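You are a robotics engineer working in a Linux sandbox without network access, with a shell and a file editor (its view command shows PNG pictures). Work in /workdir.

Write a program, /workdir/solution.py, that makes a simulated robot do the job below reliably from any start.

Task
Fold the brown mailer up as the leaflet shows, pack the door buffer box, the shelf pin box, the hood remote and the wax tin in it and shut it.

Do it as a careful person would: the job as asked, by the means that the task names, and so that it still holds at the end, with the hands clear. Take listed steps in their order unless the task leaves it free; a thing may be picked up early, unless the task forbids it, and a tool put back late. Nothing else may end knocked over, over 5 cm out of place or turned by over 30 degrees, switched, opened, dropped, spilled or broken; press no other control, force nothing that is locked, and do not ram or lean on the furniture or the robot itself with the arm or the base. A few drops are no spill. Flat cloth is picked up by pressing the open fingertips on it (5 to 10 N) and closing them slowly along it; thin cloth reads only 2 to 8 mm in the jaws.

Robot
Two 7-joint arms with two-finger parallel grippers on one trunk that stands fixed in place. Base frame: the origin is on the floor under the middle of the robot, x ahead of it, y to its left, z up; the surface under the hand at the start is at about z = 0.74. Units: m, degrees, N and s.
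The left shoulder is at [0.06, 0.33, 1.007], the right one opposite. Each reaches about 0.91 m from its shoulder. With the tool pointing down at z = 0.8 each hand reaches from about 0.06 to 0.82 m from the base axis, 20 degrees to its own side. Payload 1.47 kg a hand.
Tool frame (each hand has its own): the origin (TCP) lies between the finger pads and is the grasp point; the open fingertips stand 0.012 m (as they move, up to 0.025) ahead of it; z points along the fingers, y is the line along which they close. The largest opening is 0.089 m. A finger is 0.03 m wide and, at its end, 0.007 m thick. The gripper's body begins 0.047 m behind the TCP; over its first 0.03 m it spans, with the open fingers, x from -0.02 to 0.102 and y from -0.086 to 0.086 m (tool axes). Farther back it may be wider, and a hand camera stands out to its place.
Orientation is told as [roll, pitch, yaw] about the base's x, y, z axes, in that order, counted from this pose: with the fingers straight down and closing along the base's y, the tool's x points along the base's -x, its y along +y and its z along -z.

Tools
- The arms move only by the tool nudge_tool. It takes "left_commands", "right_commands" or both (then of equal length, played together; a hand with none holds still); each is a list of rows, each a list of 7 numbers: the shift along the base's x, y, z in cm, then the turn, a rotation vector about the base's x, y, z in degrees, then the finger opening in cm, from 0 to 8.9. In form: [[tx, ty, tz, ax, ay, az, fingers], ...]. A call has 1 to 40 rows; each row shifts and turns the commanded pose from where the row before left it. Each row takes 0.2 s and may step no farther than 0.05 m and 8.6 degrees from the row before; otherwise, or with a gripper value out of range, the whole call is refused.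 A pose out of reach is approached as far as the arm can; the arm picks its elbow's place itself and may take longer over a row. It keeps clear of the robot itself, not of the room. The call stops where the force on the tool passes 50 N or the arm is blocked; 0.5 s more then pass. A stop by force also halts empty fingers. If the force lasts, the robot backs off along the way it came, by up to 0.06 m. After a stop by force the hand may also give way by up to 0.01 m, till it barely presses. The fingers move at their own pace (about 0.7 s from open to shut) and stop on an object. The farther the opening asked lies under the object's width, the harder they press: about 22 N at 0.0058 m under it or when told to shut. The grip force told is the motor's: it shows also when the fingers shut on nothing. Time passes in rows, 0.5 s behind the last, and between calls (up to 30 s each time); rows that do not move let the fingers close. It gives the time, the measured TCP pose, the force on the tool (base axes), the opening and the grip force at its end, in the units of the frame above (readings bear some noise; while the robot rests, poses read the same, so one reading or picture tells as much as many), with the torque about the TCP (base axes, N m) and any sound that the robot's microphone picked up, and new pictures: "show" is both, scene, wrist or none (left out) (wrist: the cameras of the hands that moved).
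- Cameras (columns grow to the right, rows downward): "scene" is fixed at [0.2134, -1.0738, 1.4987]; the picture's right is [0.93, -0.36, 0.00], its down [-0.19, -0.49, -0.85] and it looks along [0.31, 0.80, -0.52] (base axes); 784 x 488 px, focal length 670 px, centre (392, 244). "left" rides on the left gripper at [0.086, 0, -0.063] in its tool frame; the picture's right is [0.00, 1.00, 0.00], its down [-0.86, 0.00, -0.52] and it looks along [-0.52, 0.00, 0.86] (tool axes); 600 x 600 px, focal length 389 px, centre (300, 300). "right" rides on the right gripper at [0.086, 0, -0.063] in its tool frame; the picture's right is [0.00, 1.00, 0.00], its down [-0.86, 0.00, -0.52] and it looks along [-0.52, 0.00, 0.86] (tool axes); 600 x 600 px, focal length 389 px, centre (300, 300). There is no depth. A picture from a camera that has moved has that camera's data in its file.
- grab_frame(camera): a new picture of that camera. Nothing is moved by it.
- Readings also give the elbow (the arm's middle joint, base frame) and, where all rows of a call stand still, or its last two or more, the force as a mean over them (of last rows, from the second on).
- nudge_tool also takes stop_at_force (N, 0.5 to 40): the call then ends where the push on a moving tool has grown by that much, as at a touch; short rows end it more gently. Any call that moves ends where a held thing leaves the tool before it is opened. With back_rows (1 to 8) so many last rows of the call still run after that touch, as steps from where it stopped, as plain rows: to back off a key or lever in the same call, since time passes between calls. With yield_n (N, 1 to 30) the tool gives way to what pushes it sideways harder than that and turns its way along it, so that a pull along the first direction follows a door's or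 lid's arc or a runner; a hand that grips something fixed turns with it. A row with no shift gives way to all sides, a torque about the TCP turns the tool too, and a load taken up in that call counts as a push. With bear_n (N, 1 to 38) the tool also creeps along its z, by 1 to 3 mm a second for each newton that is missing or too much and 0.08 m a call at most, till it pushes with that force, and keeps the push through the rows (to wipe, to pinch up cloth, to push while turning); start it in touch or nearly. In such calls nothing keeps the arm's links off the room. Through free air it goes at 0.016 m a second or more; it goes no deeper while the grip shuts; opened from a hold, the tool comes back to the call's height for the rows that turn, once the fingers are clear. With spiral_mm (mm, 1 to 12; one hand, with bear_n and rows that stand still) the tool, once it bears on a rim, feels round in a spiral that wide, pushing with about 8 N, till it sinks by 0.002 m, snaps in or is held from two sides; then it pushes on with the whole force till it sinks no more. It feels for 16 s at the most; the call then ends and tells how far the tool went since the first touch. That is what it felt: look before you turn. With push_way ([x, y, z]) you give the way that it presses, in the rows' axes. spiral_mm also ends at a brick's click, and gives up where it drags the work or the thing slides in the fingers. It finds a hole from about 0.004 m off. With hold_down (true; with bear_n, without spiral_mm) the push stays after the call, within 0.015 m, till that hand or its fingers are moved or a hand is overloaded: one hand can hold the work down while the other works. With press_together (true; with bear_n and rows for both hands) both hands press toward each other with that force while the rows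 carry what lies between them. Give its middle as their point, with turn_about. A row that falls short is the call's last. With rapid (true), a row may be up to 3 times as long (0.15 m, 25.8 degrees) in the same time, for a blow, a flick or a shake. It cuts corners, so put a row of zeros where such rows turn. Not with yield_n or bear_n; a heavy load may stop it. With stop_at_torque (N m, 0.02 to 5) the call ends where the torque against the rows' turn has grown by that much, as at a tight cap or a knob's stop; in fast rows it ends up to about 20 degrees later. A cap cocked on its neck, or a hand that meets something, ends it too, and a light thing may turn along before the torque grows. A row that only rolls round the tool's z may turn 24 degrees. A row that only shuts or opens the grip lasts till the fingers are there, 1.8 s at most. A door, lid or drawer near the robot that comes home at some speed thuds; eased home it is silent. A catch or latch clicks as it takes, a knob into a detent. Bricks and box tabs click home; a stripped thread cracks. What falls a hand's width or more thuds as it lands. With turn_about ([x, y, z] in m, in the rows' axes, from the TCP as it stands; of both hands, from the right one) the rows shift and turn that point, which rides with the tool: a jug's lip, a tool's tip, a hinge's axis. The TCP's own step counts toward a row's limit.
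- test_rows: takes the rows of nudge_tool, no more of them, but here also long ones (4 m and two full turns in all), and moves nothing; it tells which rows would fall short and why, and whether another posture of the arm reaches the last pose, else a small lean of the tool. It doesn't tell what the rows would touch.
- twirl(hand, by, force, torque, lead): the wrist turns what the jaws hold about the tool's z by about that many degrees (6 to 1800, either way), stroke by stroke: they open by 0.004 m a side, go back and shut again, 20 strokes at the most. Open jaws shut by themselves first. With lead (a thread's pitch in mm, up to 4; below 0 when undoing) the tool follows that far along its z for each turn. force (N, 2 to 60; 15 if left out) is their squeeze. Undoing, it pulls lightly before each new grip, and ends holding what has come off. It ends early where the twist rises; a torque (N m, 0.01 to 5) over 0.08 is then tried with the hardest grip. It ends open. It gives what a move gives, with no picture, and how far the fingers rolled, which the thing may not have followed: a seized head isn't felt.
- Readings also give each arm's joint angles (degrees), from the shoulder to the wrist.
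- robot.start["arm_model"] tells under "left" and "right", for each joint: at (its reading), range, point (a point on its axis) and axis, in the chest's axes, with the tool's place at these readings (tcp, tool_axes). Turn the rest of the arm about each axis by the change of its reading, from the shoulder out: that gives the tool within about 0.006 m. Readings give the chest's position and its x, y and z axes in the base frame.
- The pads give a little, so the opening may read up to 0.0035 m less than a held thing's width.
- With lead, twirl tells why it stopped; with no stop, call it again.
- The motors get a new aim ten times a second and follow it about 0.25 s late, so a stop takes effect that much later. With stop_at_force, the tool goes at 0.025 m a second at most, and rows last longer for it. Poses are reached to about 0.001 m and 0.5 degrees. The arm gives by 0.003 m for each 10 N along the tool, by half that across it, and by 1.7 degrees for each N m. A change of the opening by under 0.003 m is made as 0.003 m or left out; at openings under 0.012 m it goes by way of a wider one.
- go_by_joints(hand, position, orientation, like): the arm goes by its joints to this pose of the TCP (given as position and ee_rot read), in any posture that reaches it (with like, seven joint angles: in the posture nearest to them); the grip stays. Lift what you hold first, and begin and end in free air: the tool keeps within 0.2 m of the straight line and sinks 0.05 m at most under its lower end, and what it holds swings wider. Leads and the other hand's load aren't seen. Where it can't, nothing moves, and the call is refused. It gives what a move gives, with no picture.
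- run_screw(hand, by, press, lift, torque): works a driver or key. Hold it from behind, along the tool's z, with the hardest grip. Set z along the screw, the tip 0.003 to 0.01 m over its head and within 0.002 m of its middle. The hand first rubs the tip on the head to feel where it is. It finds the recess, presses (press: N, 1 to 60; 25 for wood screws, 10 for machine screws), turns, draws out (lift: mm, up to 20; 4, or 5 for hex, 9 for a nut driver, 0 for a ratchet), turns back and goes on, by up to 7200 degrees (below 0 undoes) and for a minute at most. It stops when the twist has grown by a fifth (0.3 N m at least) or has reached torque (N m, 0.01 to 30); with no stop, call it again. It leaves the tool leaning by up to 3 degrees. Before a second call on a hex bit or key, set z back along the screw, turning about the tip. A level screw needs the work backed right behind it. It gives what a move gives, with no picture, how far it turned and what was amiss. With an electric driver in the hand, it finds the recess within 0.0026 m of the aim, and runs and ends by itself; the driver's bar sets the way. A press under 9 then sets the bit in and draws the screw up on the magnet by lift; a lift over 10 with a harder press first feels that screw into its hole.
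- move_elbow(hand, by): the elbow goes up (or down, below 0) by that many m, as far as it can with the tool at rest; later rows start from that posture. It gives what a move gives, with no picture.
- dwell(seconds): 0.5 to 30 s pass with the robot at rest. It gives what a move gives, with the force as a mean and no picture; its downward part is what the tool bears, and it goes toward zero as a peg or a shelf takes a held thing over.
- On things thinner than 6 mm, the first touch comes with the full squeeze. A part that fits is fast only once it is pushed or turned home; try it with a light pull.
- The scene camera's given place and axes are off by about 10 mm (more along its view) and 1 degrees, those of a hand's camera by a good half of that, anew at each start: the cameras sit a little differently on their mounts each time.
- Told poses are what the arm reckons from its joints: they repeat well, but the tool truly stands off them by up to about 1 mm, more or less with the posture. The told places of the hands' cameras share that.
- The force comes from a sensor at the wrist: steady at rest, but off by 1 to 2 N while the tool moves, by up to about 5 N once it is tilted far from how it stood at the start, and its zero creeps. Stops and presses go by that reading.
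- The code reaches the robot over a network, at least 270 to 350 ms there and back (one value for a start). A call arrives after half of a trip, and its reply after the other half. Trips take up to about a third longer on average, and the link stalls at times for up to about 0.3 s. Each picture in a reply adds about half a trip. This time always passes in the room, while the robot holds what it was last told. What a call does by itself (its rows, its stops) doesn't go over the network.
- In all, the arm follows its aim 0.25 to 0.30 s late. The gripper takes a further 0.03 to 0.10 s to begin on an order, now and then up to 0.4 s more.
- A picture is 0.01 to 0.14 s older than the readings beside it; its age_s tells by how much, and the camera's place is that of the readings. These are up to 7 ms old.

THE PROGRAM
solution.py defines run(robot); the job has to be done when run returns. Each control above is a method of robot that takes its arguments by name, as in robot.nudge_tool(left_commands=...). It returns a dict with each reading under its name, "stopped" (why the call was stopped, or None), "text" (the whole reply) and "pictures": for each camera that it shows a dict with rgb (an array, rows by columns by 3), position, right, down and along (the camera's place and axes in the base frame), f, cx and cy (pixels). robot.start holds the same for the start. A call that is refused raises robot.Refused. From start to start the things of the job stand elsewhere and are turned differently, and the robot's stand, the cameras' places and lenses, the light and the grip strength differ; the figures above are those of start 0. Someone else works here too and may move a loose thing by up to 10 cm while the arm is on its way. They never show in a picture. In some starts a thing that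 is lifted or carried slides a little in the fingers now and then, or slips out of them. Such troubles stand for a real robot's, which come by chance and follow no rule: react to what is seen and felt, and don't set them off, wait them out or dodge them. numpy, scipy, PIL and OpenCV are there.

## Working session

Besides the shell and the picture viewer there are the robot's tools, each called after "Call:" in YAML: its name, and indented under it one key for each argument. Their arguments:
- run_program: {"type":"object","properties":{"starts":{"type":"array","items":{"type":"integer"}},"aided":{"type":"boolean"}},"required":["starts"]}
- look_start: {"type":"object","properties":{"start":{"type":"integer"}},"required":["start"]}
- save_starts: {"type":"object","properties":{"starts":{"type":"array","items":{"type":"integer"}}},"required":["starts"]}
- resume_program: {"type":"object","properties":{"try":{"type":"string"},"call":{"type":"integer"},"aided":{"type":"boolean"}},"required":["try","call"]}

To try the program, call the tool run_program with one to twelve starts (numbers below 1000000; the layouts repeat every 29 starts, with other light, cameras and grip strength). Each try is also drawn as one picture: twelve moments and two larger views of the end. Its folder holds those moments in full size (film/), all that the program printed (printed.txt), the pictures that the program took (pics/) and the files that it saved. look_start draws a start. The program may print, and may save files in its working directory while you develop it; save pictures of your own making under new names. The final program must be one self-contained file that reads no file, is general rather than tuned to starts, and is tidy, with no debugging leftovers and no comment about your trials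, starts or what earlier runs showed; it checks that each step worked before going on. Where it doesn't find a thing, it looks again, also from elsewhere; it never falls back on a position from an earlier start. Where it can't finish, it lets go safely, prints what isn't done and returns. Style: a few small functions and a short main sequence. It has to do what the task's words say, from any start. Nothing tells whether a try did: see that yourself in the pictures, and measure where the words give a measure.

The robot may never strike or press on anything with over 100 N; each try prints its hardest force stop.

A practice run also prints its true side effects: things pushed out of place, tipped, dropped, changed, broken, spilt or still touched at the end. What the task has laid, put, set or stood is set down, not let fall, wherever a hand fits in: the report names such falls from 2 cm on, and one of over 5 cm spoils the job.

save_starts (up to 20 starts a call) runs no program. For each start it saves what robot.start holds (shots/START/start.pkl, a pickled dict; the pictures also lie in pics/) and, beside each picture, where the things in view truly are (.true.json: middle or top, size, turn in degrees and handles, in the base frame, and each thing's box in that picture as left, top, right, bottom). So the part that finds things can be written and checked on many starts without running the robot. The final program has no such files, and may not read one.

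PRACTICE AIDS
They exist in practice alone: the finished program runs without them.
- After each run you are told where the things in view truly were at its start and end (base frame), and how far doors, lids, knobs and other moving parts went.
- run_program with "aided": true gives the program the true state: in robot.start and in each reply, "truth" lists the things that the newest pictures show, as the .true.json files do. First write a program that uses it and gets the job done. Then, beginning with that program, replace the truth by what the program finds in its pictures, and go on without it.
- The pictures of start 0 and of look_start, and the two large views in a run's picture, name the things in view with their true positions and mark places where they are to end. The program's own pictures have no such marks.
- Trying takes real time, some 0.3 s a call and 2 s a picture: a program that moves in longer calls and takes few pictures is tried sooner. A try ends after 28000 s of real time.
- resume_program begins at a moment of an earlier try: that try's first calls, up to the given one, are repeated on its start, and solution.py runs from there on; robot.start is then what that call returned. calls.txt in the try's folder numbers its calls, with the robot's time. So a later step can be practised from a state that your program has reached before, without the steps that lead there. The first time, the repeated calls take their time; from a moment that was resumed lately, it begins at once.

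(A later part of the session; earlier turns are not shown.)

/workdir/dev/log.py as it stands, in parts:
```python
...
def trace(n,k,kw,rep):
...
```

```bash
cd /workdir; for d in runs/056*; do echo "##### $d $(stat -c %y $d/solution.py | cut -c12-19)"; cut -c1-200 $d/log.txt | uniq | awk '/^==/{printf "%s ", $0; next} {print}' | sed -n '/fold_ears 1/,$p'; tail -1 $d/log.txt | cut -c1-200; done
```

```text
##### runs/056_start126 12:06:00
FAILED Failed('lifting the lid did not work') ['guarded:1419', 'f:1512', 'do_job:1386']
##### runs/056_start192 12:06:19
FAILED Failed('lifting the lid did not work') ['guarded:1419', 'f:1512', 'do_job:1386']
##### runs/056_start260 12:06:02
== 174 fold_ears 1 t=365 #193 F(495.2,-53.6,-3.1) 0.89 err[-0.8 -0.6 -0.1] f=52/56 b=55/54 l=1/-99 feL=84/79 beL=79/-99 feR=82/78 beR=75/77
== 193 fold_side -1 t=426   >234 heard: click, click
  roll_in True
#240 F(496.1,-53.8,-2.8) 0.97 err[0.1 0.2 0.2] f=90/90 b=88/88 l=2/-99 feL=87/79 beL=88/77 feR=88/-99 beR=83/90 oR=90/90 toR=91/93 iR=90/-99
== 240 fold_side 1 t=555   pry failed 256
#262 F(499.7,-50.8,0.3) 0.98 err[-0.3  0.2  0.3] f=89/88 b=87/88 l=2/-99 feL=86/79 beL=87/77 feR=88/-99 beR=82/90 oR=89/90 toR=91/93 iR=90/-99
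== 262 fold_side 1 t=606   >300 heard: click, click
  roll_in True
#306 F(503.2,-54.4,1.3) 0.96 err[ 0.2 -0.4 -0.2] f=89/89 b=89/89 l=2/-99 feL=83/-99 beL=83/-99 oL=91/90 toL=91/84 iL=90/-99 feR=84/90 beR=83/90 oR=90/90 toR=92/93 iR=90/87
#313 aside door buffer box F(584.6,-331.3,118.0) [ 608. -340.]
== 323 pack door buffer box t=737   in box door buffer box [ -5.4 -60.9] (array([ -4.6, -61.6,  11. ]), 1.0, 0)
== 344 pack hood remote t=780   >355 stopped in row 2 (right hand): the force on the tool passed its limit at 53 N (the readings are from after the stop); the commanded pose is now the me
  set down 55.5
  SHORT 358 right [ 0.5 -2.7 -5.3] [-0.2 -0.6 -0.6] [ 0.3  0.5 -0.4] [ -34.   41.   78.  113.  -46.   65. -117.]
  not seen hood remote [0.501, -0.021, 0.748]
  in box hood remote None (array([-1.4, 33.4,  8. ]), -86.0, 0)
  not seen hood remote [0.501, -0.021, 0.748]
  not seen hood remote [0.507, -0.025, 0.748]
  not seen hood remote [0.508, -0.025, 0.748]
  not seen hood remote [0.508, -0.026, 0.748]
FAILED Failed('the hood remote could not be taken') ['guarded:1419', 'f:1512', 'do_job:1393', 'clear_away:912', 'pick:855']
FAILED Failed('the hood remote could not be taken') ['guarded:1419', 'f:1512', 'do_job:1393', 'clear_away:912', 'pick:855']
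##### runs/056_start29 12:06:18
== 113 fold_ears 1 t=271 #131 F(493.0,-63.5,-2.7) 0.85 err[-1.  -0.5  0.3] f=51/55 b=54/54 l=2/-99 feL=87/83 beL=80/77 feR=81/77 beR=77/77
== 131 fold_side -1 t=330   >171 heard: click, click
  roll_in True
#178 F(493.9,-62.2,-2.5) 1.00 err[-0.1  0.8 -0.5] f=88/88 b=87/87 l=2/-99 feL=88/82 beL=88/76 feR=88/-99 beR=83/90 oR=89/90 toR=91/93 iR=90/-99
== 178 fold_side 1 t=462   >216 heard: click, click
  roll_in True
#223 F(494.8,-63.4,-2.7) 0.97 err[-0.2  0.6 -0.1] f=89/-99 b=89/89 l=2/-99 feL=84/-99 beL=88/-99 oL=92/90 toL=91/89 iL=90/90 feR=88/-99 beR=88/90 oR=89/90 toR=91/93 iR=90/86
== 223 pack door buffer box t=570   >233 stopped in row 7 (right hand): the held thing left the tool; the commanded pose is now the measured one
  not seen door buffer box [0.46, -0.201, 0.748]
  in box door buffer box None (array([ -28.3, -139.1,    8. ]), 177.0, 0)
  thing off door buffer box F(440.0,-200.0,178.0) [-20.   1.   1.] 1
  thing off door buffer box F(427.0,-287.0,90.0) [-33. -86. -87.] 1
  thing off door buffer box F(440.0,-200.0,178.0) [-20.   1.   1.] 1
  thing off door buffer box F(427.0,-289.0,90.0) [-33. -88. -87.] 1
  thing off door buffer box F(440.0,-200.0,178.0) [-20.   1.   1.] 1
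  thing off door buffer box F(427.0,-286.0,90.0) [-33. -85. -87.] 1
  thing off door buffer box F(440.0,-200.0,178.0) [-20.   1.   1.] 1
  thing off door buffer box F(427.0,-286.0,90.0) [-33. -85. -87.] 1
  thing off door buffer box F(440.0,-200.0,178.0) [-20.   1.   1.] 1
  thing off door buffer box F(427.0,-287.0,90.0) [-33. -86. -87.] 1
FAILED Failed('the door buffer box could not be taken') ['guarded:1419', 'f:1512', 'do_job:1393', 'clear_away:912', 'pick:855']
FAILED Failed('the door buffer box could not be taken') ['guarded:1419', 'f:1512', 'do_job:1393', 'clear_away:912', 'pick:855']
##### runs/056_start62 12:06:01
== 166 fold_ears 1 t=389 #185 F(489.8,47.3,-0.5) 0.89 err[-1.2  0.3  0.5] f=53/55 b=55/55 l=2/-99 feL=87/83 beL=81/78 feR=84/78 beR=80/77
== 185 fold_side -1 t=450   >225 heard: click, click
  roll_in True
#232 F(490.5,45.3,-0.4) 0.97 err[-0.5 -0.7 -0.4] f=91/-99 b=88/88 l=2/-99 feL=88/-99 beL=88/76 feR=85/-99 beR=88/90 oR=92/90 toR=91/94 iR=90/86
== 232 fold_side 1 t=588   >268 heard: click, click
  roll_in True
#277 F(493.5,44.7,-0.2) 0.97 err[-0.5 -0.3 -0.2] f=89/-99 b=89/89 l=2/-99 feL=84/-99 beL=84/90 oL=91/90 toL=91/93 iL=90/-99 feR=83/-99 beR=83/90 oR=91/90 toR=91/94 iR=90/86
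== 277 pack door buffer box t=700   in box door buffer box [ -6.8 -61. ] (array([ -5.3, -61.7,  11. ]), 0.0, 0)
== 298 pack hood remote t=744   >308 stopped in row 6 (right hand): the held thing left the tool; the commanded pose is now the measured one
  not seen hood remote [0.465, -0.11, 0.748]
  in box hood remote None (array([ -28. , -154.7,    8. ]), -90.0, 0)
  not seen hood remote [0.465, -0.11, 0.748]
FAILED Failed('the hood remote could not be taken') ['guarded:1419', 'f:1512', 'do_job:1393', 'clear_away:912', 'pick:855']
FAILED Failed('the hood remote could not be taken') ['guarded:1419', 'f:1512', 'do_job:1393', 'clear_away:912', 'pick:855']
##### runs/056_start95 12:06:01
== 181 fold_ears 1 t=383 #199 F(513.4,35.1,-8.8) 0.86 err[-0.6 -0.9  0.2] f=70/69 b=56/55 feL=82/2 beL=81/-99 feR=78/77 beR=74/76
#206 aside wax tin F(696.8,229.7,0.0) [704. 266.]
== 216 fold_side -1 t=470   roll_in False
#263 F(569.6,195.9,-17.6) 0.83 err[-0.4 -0.1  0.4] f=66/66 b=65/64 l=2/2 feL=82/2 beL=83/78 feR=77/77 beR=75/-99 oR=29/-99 iR=25/-99
  not seen wax tin [0.703, 0.268, 0.749]
  >267 left hand out of reach, approached as far as the arm can: row 2 (row 2: the arm is stretched; short by 0.011 m and 0.0 degrees)
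  SHORT 267 left [188.4 302.1 -97.5] [ 0.1 -0.1  0.2] [-0.3 -0.3  0.2] [-7. 62. -1. 23.  1. 95. 83.]
  SHORT 267 right [-25.3 -83.9 -44. ] [-0.1  0.1  0.2] [ 0.1  0.4 -0.2] [ 26.   3. -11. 106.   1.  71. 105.]
  not seen wax tin [0.703, 0.268, 0.749]
  >273 left hand out of reach, approached as far as the arm can: row 2 (row 2: the arm is stretched; short by 0.013 m and 0.0 degrees)
  SHORT 273 left [189.2 302.  -99.5] [ 0.  -0.2 -0. ] [-0.5 -0.2  0.8] [-7. 61. -0. 25.  0. 94. 83.]
  SHORT 273 right [-17.  -55.2 -29.4] [-0.1  0.1  0.3] [-0.3  0.7 -0.1] [ 27.   6.  -9. 100.   1.  74. 107.]
  >283 left hand out of reach, approached as far as the arm can: row 1 (row 1: the arm can't take that pose from this posture; short by 0.0 m and 4.0 degrees
  SHORT 283 left [ 0.3  0.5 16.7] [-1.2  3.9  0.1] [-0.6 -0.5  0.1] [ 5. 50.  1. 74.  1. 61. 94.]
  SHORT 284 left [ -2.6  -0.1 -17.8] [ 0. -0.  0.] [-0.6 -0.1 -0.1] [-7. 69. -1. 21.  2. 94. 82.]
  not seen wax tin [0.704, 0.268, 0.749]
  >288 left hand out of reach, approached as far as the arm can: row 2 (row 2: the arm is stretched; short by 0.019 m and 0.0 degrees)
  SHORT 288 left [ 190.7  303.8 -106. ] [-0.3 -0.1  0. ] [-0.4  0.1  0. ] [-7. 63. -2. 22.  2. 95. 82.]
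  SHORT 288 right [ -8.2 -27.9 -14.4] [-0.   0.   0.1] [0.2 0.2 0.2] [ 28.   9.  -8.  93.   1.  78. 110.]
  not seen wax tin [0.704, 0.268, 0.749]
  >291 left hand out of reach, approached as far as the arm can: row 1 (row 1: the arm is stretched; short by 0.02 m and 0.0 degrees)
  SHORT 291 left [129.4 247.1 -76.7] [-0.3  0.2 90. ] [-0.7 -0.4  0.3] [-7. 63. -2. 22.  2. 95. 82.]
  SHORT 291 right [-69.1  28.9  10.6] [  0.    0.  -89.9] [0.3 0.4 0. ] [ 28.   9.  -8.  93.   1.  78. 110.]
  not seen wax tin [0.704, 0.268, 0.749]
  >294 left hand out of reach, approached as far as the arm can: row 1 (row 1: the arm is stretched; short by 0.019 m and 0.0 degrees)
  SHORT 294 left [ 355.9  187.  -202.8] [   8.3   10.6 -104.6] [-0.5 -0.3  0.2] [-7. 62. -2. 22.  2. 95. 82.]
  SHORT 294 right [ 158.3   88.  -119. ] [ -8.4  11.  104.7] [0.4 0.4 0.1] [ 28.   9.  -8.  93.   1.  78. 110.]
  not seen wax tin [0.704, 0.268, 0.749]
  >297 left hand out of reach, approached as far as the arm can: row 1 (row 1: the arm is stretched; short by 0.017 m and 0.0 degrees)
  SHORT 297 left [187.   -3.2 -89.8] [-0.3 -0.  -0. ] [-0.3 -0.1 -0.1] [-7. 62. -2. 23.  2. 96. 82.]
  SHORT 297 right [ -9.1 278.7  -9.3] [0.  0.  0.1] [0.3 0.3 0. ] [ 28.   9.  -8.  93.   1.  78. 110.]
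  not seen wax tin [0.704, 0.268, 0.749]
  >300 left hand out of reach, approached as far as the arm can: row 1 (row 1: the arm is stretched; short by 0.016 m and 0.0 degrees)
  SHORT 300 left [106.2 116.3 -86.5] [ -0.2  -0.3 -90. ] [-0.1  0.1  0. ] [-7. 62. -2. 23.  2. 96. 82.]
  SHORT 300 right [-89.1 158.7  -9.3] [ 0.   0.  90.1] [0.2 0.3 0. ] [ 28.   9.  -8.  93.   1.  78. 110.]
  not seen wax tin [0.704, 0.268, 0.749]
  >303 left hand out of reach, approached as far as the arm can: row 1 (row 1: the arm is stretched; short by 0.031 m and 0.0 degrees)
  SHORT 303 left [265.1  35.8 -62.6] [-0.3  0.2 90. ] [-0.3 -0.5  0.4] [-7. 61. -2. 23.  2. 96. 82.]
  SHORT 303 right [ 70.9 238.7  10.7] [  0.    0.  -89.9] [0.4 0.4 0. ] [ 28.   9.  -8.  93.   1.  78. 110.]
  not seen wax tin [0.704, 0.268, 0.749]
FAILED Failed('the wax tin was not found') ['guarded:1419', 'f:1512', 'do_job:1391', 'clear_away:912', 'pick:846', 'search:769']
FAILED Failed('the wax tin was not found') ['guarded:1419', 'f:1512', 'do_job:1391', 'clear_away:912', 'pick:846', 'search:769']
```

```bash
cd /workdir; cat > dev/tr.sh <<'E'
#!/bin/bash
# tr.sh run from to [q]
awk -v a=$2 -v b=$3 '$1>=a && $1<=b' /workdir/runs/$1/trace.txt | if [ -z "$4" ]; then sed 's/ q\[[^]]*\]//g'; else cat; fi | sed -E 's/ t[0-9]+ / /; s/stopped in r/STOP/; s/<[a-z_]*//; s/\.[0-9]*//g' | sed -E "s/ (${5:-XX})=-?[0-9]+//g" | cut -c1-210
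E
chmod +x dev/tr.sh; grep -A12 -m1 "lift_back" runs/056_start192/log.txt | cut -c1-150;  grep -A5 -m1 "lift_back" runs/056_start126/log.txt | cut -c1-180; n=$(grep -m1 lift_back runs/056_start192/log.txt | cut -d' ' -f2); dev/tr.sh 056_start192 $((n+6)) $((n+17)) q; n=$(grep -m1 lift_back runs/056_start29/log.txt | cut -d' ' -f2); dev/tr.sh 056_start29 $((n+8)) $((n+17))
```

```text
== 118 lift_back t=235
  pry failed 132
#139 F(492.6,-21.2,-0.9) 0.92 err[-0.4  0.8 -0.1] f=67/69
== 139 lift_back t=277
  pry failed 153
#159 F(492.1,-20.7,-1.4) 0.93 err[-0.9  0.3  0. ] f=67/69
== 159 lift_back t=318
  pry failed 173
#179 F(491.3,-20.6,-1.9) 0.92 err[-0.7  0.4 -0.1] f=66/69
== 179 lift_back t=358
  pry failed 193
#199 F(490.1,-20.4,-2.4) 0.92 err[-0.9  0.6 -0. ] f=67/68
FAILED Failed('lifting the lid did not work') ['guarded:1419', 'f:1512', 'do_job:1386']
== 127 lift_back t=276
  >133 right hand out of reach, approached as far as the arm can: row 8 (row 8: the arm is stretched; short by 0.026 m and 2.0 degrees)
  SHORT 133 right [-22.6 -13.5  73.2] [-2.  -0.1  0.4] [-0.2  0.   0. ] [  2.  72.   3.  21.  14.  86. 109.]
  >134 right hand out of reach, approached as far as the arm can: row 1 (row 1: the arm is stretched; short by 0.011 m and 0.0 degrees)
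  SHORT 134 right [-19.3 -10.9  72.2] [-1.4 -0.  -0.1] [-0.2  0.   0.3] [  2.  73.   7.  24.  11.  82. 110.]
  >135 right hand out of reach, approached as far as the arm can: row 25 (row 25: the arm is stretched; short by 0.003 m and 0.0 degrees)
124 come_down |l [-9 48 5] F[-1 -2 23] w58 |R [202 -96 32] F[-0 -0 -0] w59 q[8 48 6 79 18 51 110] T[0 -0] 0 f=69
125 touch |l [-9 48 5] F[-2 -1 24] w58 |R [203 -96 13] F[-0 -0 -0] w59 q[8 50 6 79 18 49 109] T[0 -0] 0 f=69
126 touch STOP |l [-9 48 5] F[-2 -1 24] w58 |R [203 -96 8] F[-0 -0 0] w59 q[8 50 6 79 18 49 109] T[0 -0] 0 f=69
127 pry |l [-9 48 5] F[-1 -1 24] w58 |R [203 -96 8] F[0 0 2] w59 q[8 50 7 80 18 48 109] T[0 -0] 0 f=69
128 pry |l [-9 48 5] F[-2 -1 24] w58 |R [197 -95 7] F[1 -1 2] w60 q[8 48 7 82 19 46 109] T[0 -0] 0 f=69
129 pry |l [-10 48 5] F[-2 -1 23] w58 |R [194 -95 7] F[5 -2 -0] w60 q[8 48 7 83 19 46 108] T[-0 -0] -0 f=69
130 pry |l [-10 48 5] F[-2 -1 23] w58 |R [191 -96 34] F[4 -2 -0] w60 q[8 45 6 84 19 48 109] T[-0 -0] -0 wiR=4 f=69 l=5 b=6
131 pry |l [-10 48 5] F[-2 -1 23] w58 |R [175 -92 73] F[-0 -0 -0] w59 q[9 39 6 88 19 51 110] T[-0 -0] -0 f=69
132 pry |l [-10 48 5] F[-2 -1 23] w58 |R [196 -95 68] F[-0 -0 -0] w59 q[8 43 6 81 18 53 111] T[-0 -0] -0 f=69
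133 lift_back |l [-10 48 5] F[-1 -1 23] w58 |R [200 -124 138] F[-0 -0 -0] w59 q[6 38 5 78 18 62 111] T[-0 -0] -0 f=69
134 let_up STOP |L [-8 48 6] F[0 0 2] w56 q[44 25 -11 123 31 29 97] T[-0 -0] -0 f=69
135 let_up |L [-12 49 63] F[-0 -0 -0] w56 q[46 17 -14 124 25 35 103] T[-0 -0] -0 f=69
64 touch STOP |l [-10 50 4] F[-1 -1 22] w58 |R [202 -96 7] F[0 -0 0] w59 T[-0 -1] 0 f=68
65 pry |l [-10 50 5] F[-1 -1 22] w58 |R [205 -96 7] F[0 0 2] w59 T[-0 -1] 0 f=68
66 pry |l [-10 50 4] F[-1 -1 22] w58 |R [198 -95 8] F[1 -1 3] w60 T[-0 -1] 0 f=68
67 pry |l [-10 50 4] F[-1 -1 23] w58 |R [194 -95 8] F[6 -1 1] w60 T[-0 -1] -0 f=68
68 pry |l [-10 50 4] F[-1 -0 23] w58 |R [191 -95 34] F[5 -1 0] w60 T[-0 -0] -0 wiR=4 f=68 l=5 b=6
69 pry |l [-10 50 4] F[-2 0 24] w58 |R [178 -95 73] F[4 -1 -0] w60 T[-0 -0] -0 wiR=10 f=68 l=12 b=15
70 pry |l [-10 50 4] F[-2 0 24] w58 |R [156 -94 108] F[4 -2 1] w60 T[-0 -0] -0 wiR=11 f=68 b=29 l=14
71 pry |l [-10 50 4] F[-2 0 23] w58 |R [133 -94 131] F[5 -2 2] w60 T[-0 -0] -0 wiR=11 f=68 b=40 l=14
72 pry |l [-10 50 4] F[-2 0 24] w58 |R [151 -95 135] F[0 -0 0] w59 T[-0 -0] -0 f=68 b=10
73 lift_back |l [-10 50 4] F[-2 0 24] w58 |R [198 -106 18] F[-0 0 0] w76 T[-0 -0] -0 f=68 b=9
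```

```bash
cd /workdir; for s in 192 29 62 95 260; do echo == $s; grep "pry<lift_back" runs/056_start$s/trace.txt | grep -v "touch\|come_down" | sed -E 's/.*\|R //; s/ q\[[^]]*\]//; s/ T\[[^]]*\] [-0-9.]*//; s/f=[0-9]+//; s/ w[0-9]+//' | awk 'NR<=13' | head -$([ $s = 192 ] && echo 12 || echo 6) ; done
```

```text
== 192
[203.9 -96.1 8.1] F[0.1 0.3 2.1] 
[197.1 -95.4 7.8] F[1.4 -1.2 2.9] 
[194.5 -95.9 7.6] F[5.8 -2.6 -0.2] 
[191.4 -96.1 34.5] F[4.7 -2.7 -0.1] wiR=4  l=5 b=6
[175.9 -92.5 73.2] F[-0.5 -0.5 -0.3] 
[196. -95.4 68.7] F[-0.7 -0.8 -0.2] 
[204.1 -96. 7.7] F[0.2 0.8 2.3] 
[196.8 -95.9 7.8] F[1.1 -1.6 2.6] 
[194.7 -96.1 7.4] F[5.9 -2.4 0.9] 
[191.4 -96.8 34.] F[4.4 -3.1 -0.6] wiR=5  l=5 b=6
[175.5 -93.5 72.6] F[-0.3 -0.7 -0.5] 
[196.3 -95.4 68.8] F[-0.3 -0.5 -0.5] 
== 29
[205. -96.7 7.8] F[0.1 0.4 2.6] 
[198.1 -95.7 8.] F[1.1 -1.2 3.] 
[194.8 -95.2 8.] F[6. -1.5 1.1] 
[191.5 -95.7 34.5] F[5.8 -1.4 0.2] wiR=4  l=5 b=6
[178.7 -95. 73.6] F[4.1 -1.9 -0.4] wiR=10  l=12 b=15
[156.6 -94.7 108.3] F[4.8 -2. 1.7] wiR=11  b=29 l=14
== 62
[203.8 -96.4 8.1] F[1.5 0.9 1.9] 
[196.9 -95.7 8.1] F[2. -1. 3.4] 
[194.9 -96.2 8.] F[6.8 -1.3 1.2] 
[191.7 -97. 34.] F[4.6 -2.3 -0.2] wiR=4  l=5 b=6
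[178.7 -96. 73.3] F[5.1 -1.8 0.1] wiR=10  l=12 b=15
[156.4 -95.8 107.9] F[5. -1.9 1.2] wiR=12  b=28 l=14
== 95
[204.1 -95.8 8.4] F[0.1 1.4 2.5] 
[197. -94.6 8.3] F[1.9 -1. 2.8] 
[194.6 -94.6 8.2] F[5.5 -0.8 1.4] 
[193.7 -94.8 8.2] F[6.7 -1.4 1.3] 
[190.3 -95.4 33.8] F[5.8 -2.1 0.1] wiR=4  l=5 b=6
[177.3 -94.8 73.] F[4.8 -1.5 0.1] wiR=10  l=12 b=15
== 260
[204. -96.9 8.1] F[-0.2 0.2 2.8] 
[196.1 -95.1 7.9] F[2.2 -0.4 3.2] 
[194.8 -95.1 7.9] F[6.2 -1.5 1.3] 
[191.1 -95.7 34.2] F[5.4 -1.7 0.4] wiR=4  l=5 b=6
[177.8 -95.4 73.3] F[4.8 -1.6 0.] wiR=10  l=12 b=15
[156.3 -94.9 107.8] F[4.9 -1.6 1.5] wiR=11  b=29 l=13
```

```bash
cd /workdir; X='feL|feR|beL|beR|toR|toL|oR|oL|iR|iL|f|b'; dev/tr.sh 056_start29 229 234 "" $X; dev/tr.sh 056_start62 304 309 "" $X; dev/tr.sh 056_start260 350 357 "" $X; echo;  dev/tr.sh 056_start95 166 197 "" 'l'; grep -h "^#.* b=" runs/056_start95/log.txt | head -3
```

```text
229 pick |R [146 -351 7] F[0 0 0] w68 T[0 -0] 0
230 grip |R [146 -351 3] F[0 0 0] w43 T[0 -0] 0
231 pack |R [147 -350 28] F[0 0 1] w43 T[0 -0] 0
232 travel |R [-24 -215 29] F[0 0 0] w43 T[0 -0] -0
233 pack STOP |R [-24 -70 78] F[-0 0 1] w36 T[0 -0] -0
234 pack |R [-39 -70 189] F[-0 0 0] w36 T[0 -0] -0
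304 pick |R [183 -395 6] F[-0 0 0] w60 T[0 0] 0
305 grip |R [183 -395 3] F[0 0 0] w36 T[0 0] 0
306 pack |R [183 -396 29] F[0 -0 -0] w36 T[0 0] 0
307 travel |R [-25 -214 28] F[0 0 -0] w36 T[0 0] 0
308 pack STOP |R [-25 -84 78] F[0 0 -0] w30 T[0 0] 0
309 pack |R [-40 -85 189] F[0 0 0] w30 T[0 0] 0
350 pick |R [198 -248 6] F[0 0 -0] w60 T[-0 0] 0
351 grip |R [198 -248 4] F[0 0 2] w36 T[-0 0] 0
352 pack |R [198 -248 30] F[0 0 -0] w36 T[-0 0] 0
353 travel |R [-25 -216 30] F[0 0 -0] w36 T[-46 -13] -36 l=3
354 pack |R [-5 31 58] F[-4 -7 45] w36 T[-61 127] -38 l=10 wiR=3
355 set_down STOP |R [-5 34 62] F[-1 -1 9] w36 T[-58 130] -38 l=3
356 grip |R [-5 34 64] F[0 0 -0] w43 T[-57 130] -37 l=2
357 pack |R [-19 31 168] F[0 0 -0] w43 T[-57 131] -37 l=3

166 touch STOP |L [0 202 5] F[-0 -0 1] w76 T[-0 1] -0 f=69 b=66
167 bear |L [-1 202 3] F[-2 -4 25] w81 T[-0 1] -0 f=69 b=66
168 fold_ears |l [-1 202 3] F[-2 -3 24] w80 |R [98 -128 9] F[0 0 -0] w0 T[-0 1] -0 b=66 f=69
169 fold_ears |l [-1 202 3] F[-2 -2 24] w81 |R [29 -78 31] F[-0 -0 0] w0 T[-0 1] -0 beR=130 b=55 f=69
170 fold_ears |l [-1 202 3] F[-2 -2 24] w80 |R [36 -124 27] F[0 0 -0] w0 T[-0 1] -0 beR=77 b=55 f=69
171 fold_ears |l [-1 202 3] F[-2 -2 23] w81 |R [35 -165 87] F[0 -0 -0] w0 T[-0 1] -0 beR=77 b=55 f=69
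172 fold_ears |l [-1 202 3] F[-2 -2 24] w80 |R [-112 -134 24] F[-0 0 0] w0 T[-0 1] -0 f=69 b=55
173 fold_ears |l [-1 202 3] F[-2 -2 24] w80 |R [-30 -82 25] F[0 -0 0] w0 T[-0 1] -0 feR=132 beR=77 f=59 b=55
174 fold_ears |l [-1 202 3] F[-1 -2 23] w81 |R [-56 -124 24] F[0 0 -0] w0 T[-0 1] -0 feR=77 beR=77 f=59 b=55
175 fold_ears |l [-1 202 3] F[-1 -2 23] w81 |R [-56 -144 114] F[0 -0 -0] w0 T[-0 1] -0 feR=77 beR=77 f=59 b=55
176 let_up STOP |L [-0 202 5] F[0 -0 -0] w76 T[-0 1] -0 feR=77 beR=77 f=59 b=55
177 let_up |L [-1 202 62] F[-0 -0 -0] w76 T[-0 1] -0 feR=77 beR=77 f=59 b=55
178 travel |L [3 254 238] F[-0 -0 0] w89 |R [22 -256 236] F[0 0 -0] w89 T[-0 1] -0 beR=77 feR=77 b=55 f=59
179 jump |R [21 -255 237] F[0 -0 0] w89 T[-0 1] -0 beR=77 feR=77 b=55 f=59
182 travel |L [-15 254 106] F[-0 -0 0] w0 |R [-14 -255 105] F[0 0 -0] w0 T[0 -0] 0 feR=77 beR=77 f=59 b=55
183 come_down |R [0 -203 20] F[0 0 0] w76 T[0 -0] 0 feR=77 beR=77 f=59 b=55
184 touch |R [0 -203 12] F[0 0 0] w76 T[0 -0] 0 feR=77 beR=77 f=59 b=55
185 touch STOP |R [0 -203 6] F[0 -0 0] w76 T[0 -0] 0 feR=77 beR=77 f=59 b=55
186 bear |R [-1 -203 5] F[-1 3 23] w81 T[0 -0] 0 feR=77 beR=77 f=59 b=55
187 fold_ears |L [97 127 4] F[-0 0 0] w0 |r [-1 -203 5] F[-1 3 23] w81 T[0 -0] 0 beL=3 feR=77 beR=77 b=55 f=59
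188 fold_ears |L [34 76 35] F[-0 -0 0] w0 |r [-1 -203 5] F[-1 2 24] w81 T[-0 -0] 0 beL=134 b=55 feR=77 f=59
189 fold_ears |L [40 124 31] F[-0 -0 0] w0 |r [-1 -203 5] F[-2 2 24] w81 T[-0 -0] 0 beL=78 feR=77 b=55 f=59
190 fold_ears |L [40 165 91] F[-0 -0 0] w0 |r [-1 -203 5] F[-1 2 23] w81 T[-0 -0] 0 beL=78 feR=77 beR=77 b=55 f=59
191 fold_ears |L [-123 132 25] F[0 -0 -0] w0 |r [-1 -203 5] F[-2 2 24] w81 T[-0 -0] 0 feR=77 beR=77 f=59 b=55
192 fold_ears |L [-37 81 25] F[-1 -0 -0] w0 |r [2 -206 3] F[2 -1 22] w81 T[29 -3] -7 f=90 feR=77 beR=76 beL=78 b=55
193 fold_ears |L [-70 123 24] F[-0 -0 0] w0 |r [2 -206 3] F[2 -1 22] w81 T[29 -3] -7 feR=77 f=69 beR=76 b=55
194 fold_ears |L [-70 143 114] F[-0 -0 -0] w0 |r [2 -206 3] F[2 -1 22] w81 T[29 -3] -7 feR=77 beR=76 f=69 b=55
195 let_up STOP |R [2 -203 5] F[1 0 1] w76 T[28 -0] -7 feR=77 beR=76 f=69 b=55
196 let_up |R [1 -207 61] F[0 0 -0] w76 T[28 -0] -7 feR=77 beR=76 f=69 b=55
197 travel |L [2 254 237] F[0 -0 -0] w89 |R [20 -256 236] F[0 0 -0] w89 T[28 -0] -7 beR=76 feR=77 f=69 b=55
#148 F(487.6,35.4,-1.3) 0.89 err[-0.4 -1.6  0.2] f=66/69 b=31/31 l=1/-99
#162 F(486.1,35.7,-1.7) 0.93 err[ 0.1 -1.3  0.3] f=66/69 b=66/66 l=6/-99
#181 F(485.9,37.1,-1.8) 0.87 err[-0.1  0.1  0.2] f=55/59 b=55/55 l=2/-99 feR=79/77 beR=77/77
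```

```bash
cd /workdir; grep "^#\|^==\|edge" runs/056_start126/log.txt | head -14 | cut -c1-100;  grep "^#\|^==\|edge" runs/056_start62/log.txt | head -16 | cut -c1-100; ls runs/056_start29/pics | grep png | tail -24 | tr '\n' ' '; ls runs/056_start62/pics | grep png | tail -24| tr '\n' ' '
```

```text
#16 F(608.8,-167.3,-5.9) 0.00 err[-0.2 -0.3 -0.1] 
edge F(488.5,0.0,0.3)
== 16 drag t=38
#23 aside door buffer box F(774.0,-428.0,162.0) [ 701. -424.]
#40 aside hood remote F(564.0,-467.0,204.0) [ 563. -490.]
#57 aside shelf pin box F(699.0,92.0,56.0) [689. 176.]
#74 aside wax tin F(597.0,163.0,0.0) [596. 263.]
#95 F(588.6,-109.1,-0.6) 0.77 err[-0.4 -0.1  0.2] 
== 95 fold_front t=186
#111 F(590.4,-109.5,-0.1) 0.77 err[ 0.4 -0.5 -0.1] 
== 111 fold_front t=231
#127 F(592.5,-109.2,0.6) 0.95 err[ 0.5 -0.2  0. ] f=66/69
== 127 lift_back t=276
#149 F(593.0,-109.6,0.8) 0.78 err[ 0.  -0.6 -0.2] f=68/69
#13 F(611.9,51.8,147.4) 0.00 err[-0.1 -0.2  0.2] 
edge F(389.0,0.0,0.4)
== 13 drag t=19
#20 aside shelf pin box F(516.0,342.0,318.0) [581. 362.]
#37 aside wax tin F(799.0,291.0,0.0) [707. 329.]
#59 F(553.2,-9.2,100.9) 0.89 err[-0.8 -1.2 -0.1] 
== 59 drag t=112
#70 F(511.8,2.5,54.0) 0.93 err[-1.2 -0.5 -0. ] 
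== 70 drag t=138
#82 F(479.7,34.9,8.3) 0.81 err[-1.3 -1.1  0.2] 
== 82 drag t=168
#93 F(486.3,48.6,1.5) 0.79 err[-1.7 -0.4  0. ] 
== 93 fold_front t=190
#108 F(488.4,49.1,2.0) 0.92 err[-0.6  0.1 -0. ] f=68/69
== 108 lift_back t=234
#133 F(487.4,49.8,1.3) 0.87 err[-0.6 -0.2  0.3] f=67/69 b=31/32 l=3/-99
297_right.png 299_right.png 301_right.png 303_right.png 306_left.png 307_right.png 309_right.png 312_right.png 314_right.png 316_right.png 319_left.png 320_right.png 322_right.png 324_right.png 326_right.png 329_right.png 332_left.png 333_right.png 335_right.png 337_right.png 339_right.png 341_right.png 344_left.png 345_right.png 324_right.png 327_right.png 329_right.png 345_right.png 349_right.png 351_right.png 360_right.png 364_left.png 365_right.png 367_right.png 370_left.png 371_right.png 373_right.png 376_left.png 377_right.png 380_right.png 383_left.png 384_right.png 386_right.png 389_left.png 390_right.png 392_right.png 396_left.png 397_right.png 
```

```bash
cd /workdir && ls && wc -l src/*.py dev/*.py && cat dev/mk2.sh && cat dev/e.py
```

```text
dev
pics
runs
shots
solution.py
src
start0
   225 src/a_geo.py
   306 src/b_see.py
   140 src/c_bot.py
   112 src/d_scene.py
   198 src/e_things.py
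   243 src/f_fold.py
   173 src/g_pack.py
    65 dev/clear.py
     5 dev/e.py
    20 dev/e1.py
    28 dev/e2.py
    14 dev/e3.py
    21 dev/geo.py
    20 dev/hand.py
    12 dev/items.py
    21 dev/kin.py
   102 dev/lib.py
    54 dev/lid.py
   111 dev/log.py
    11 dev/mont.py
    13 dev/o2.py
    21 dev/ortho.py
    27 dev/pack.py
   171 dev/steps.py
    17 dev/summ.py
     8 dev/t.py
    17 dev/tv.py
    12 dev/tv2.py
    16 dev/tv3.py
    23 dev/tv4.py
  2206 total
#!/bin/bash
cd /workdir; cat src/*.py "$@" > solution.py; python3 -c "import ast;ast.parse(open('solution.py').read())"
def run(robot):
    bot=Bot(Spy(robot))
    def f():
        scene=Scene(bot); scene.goal=work_place(scene); do_job(bot,scene); builtins.print('DONE')
    guarded(f)
```

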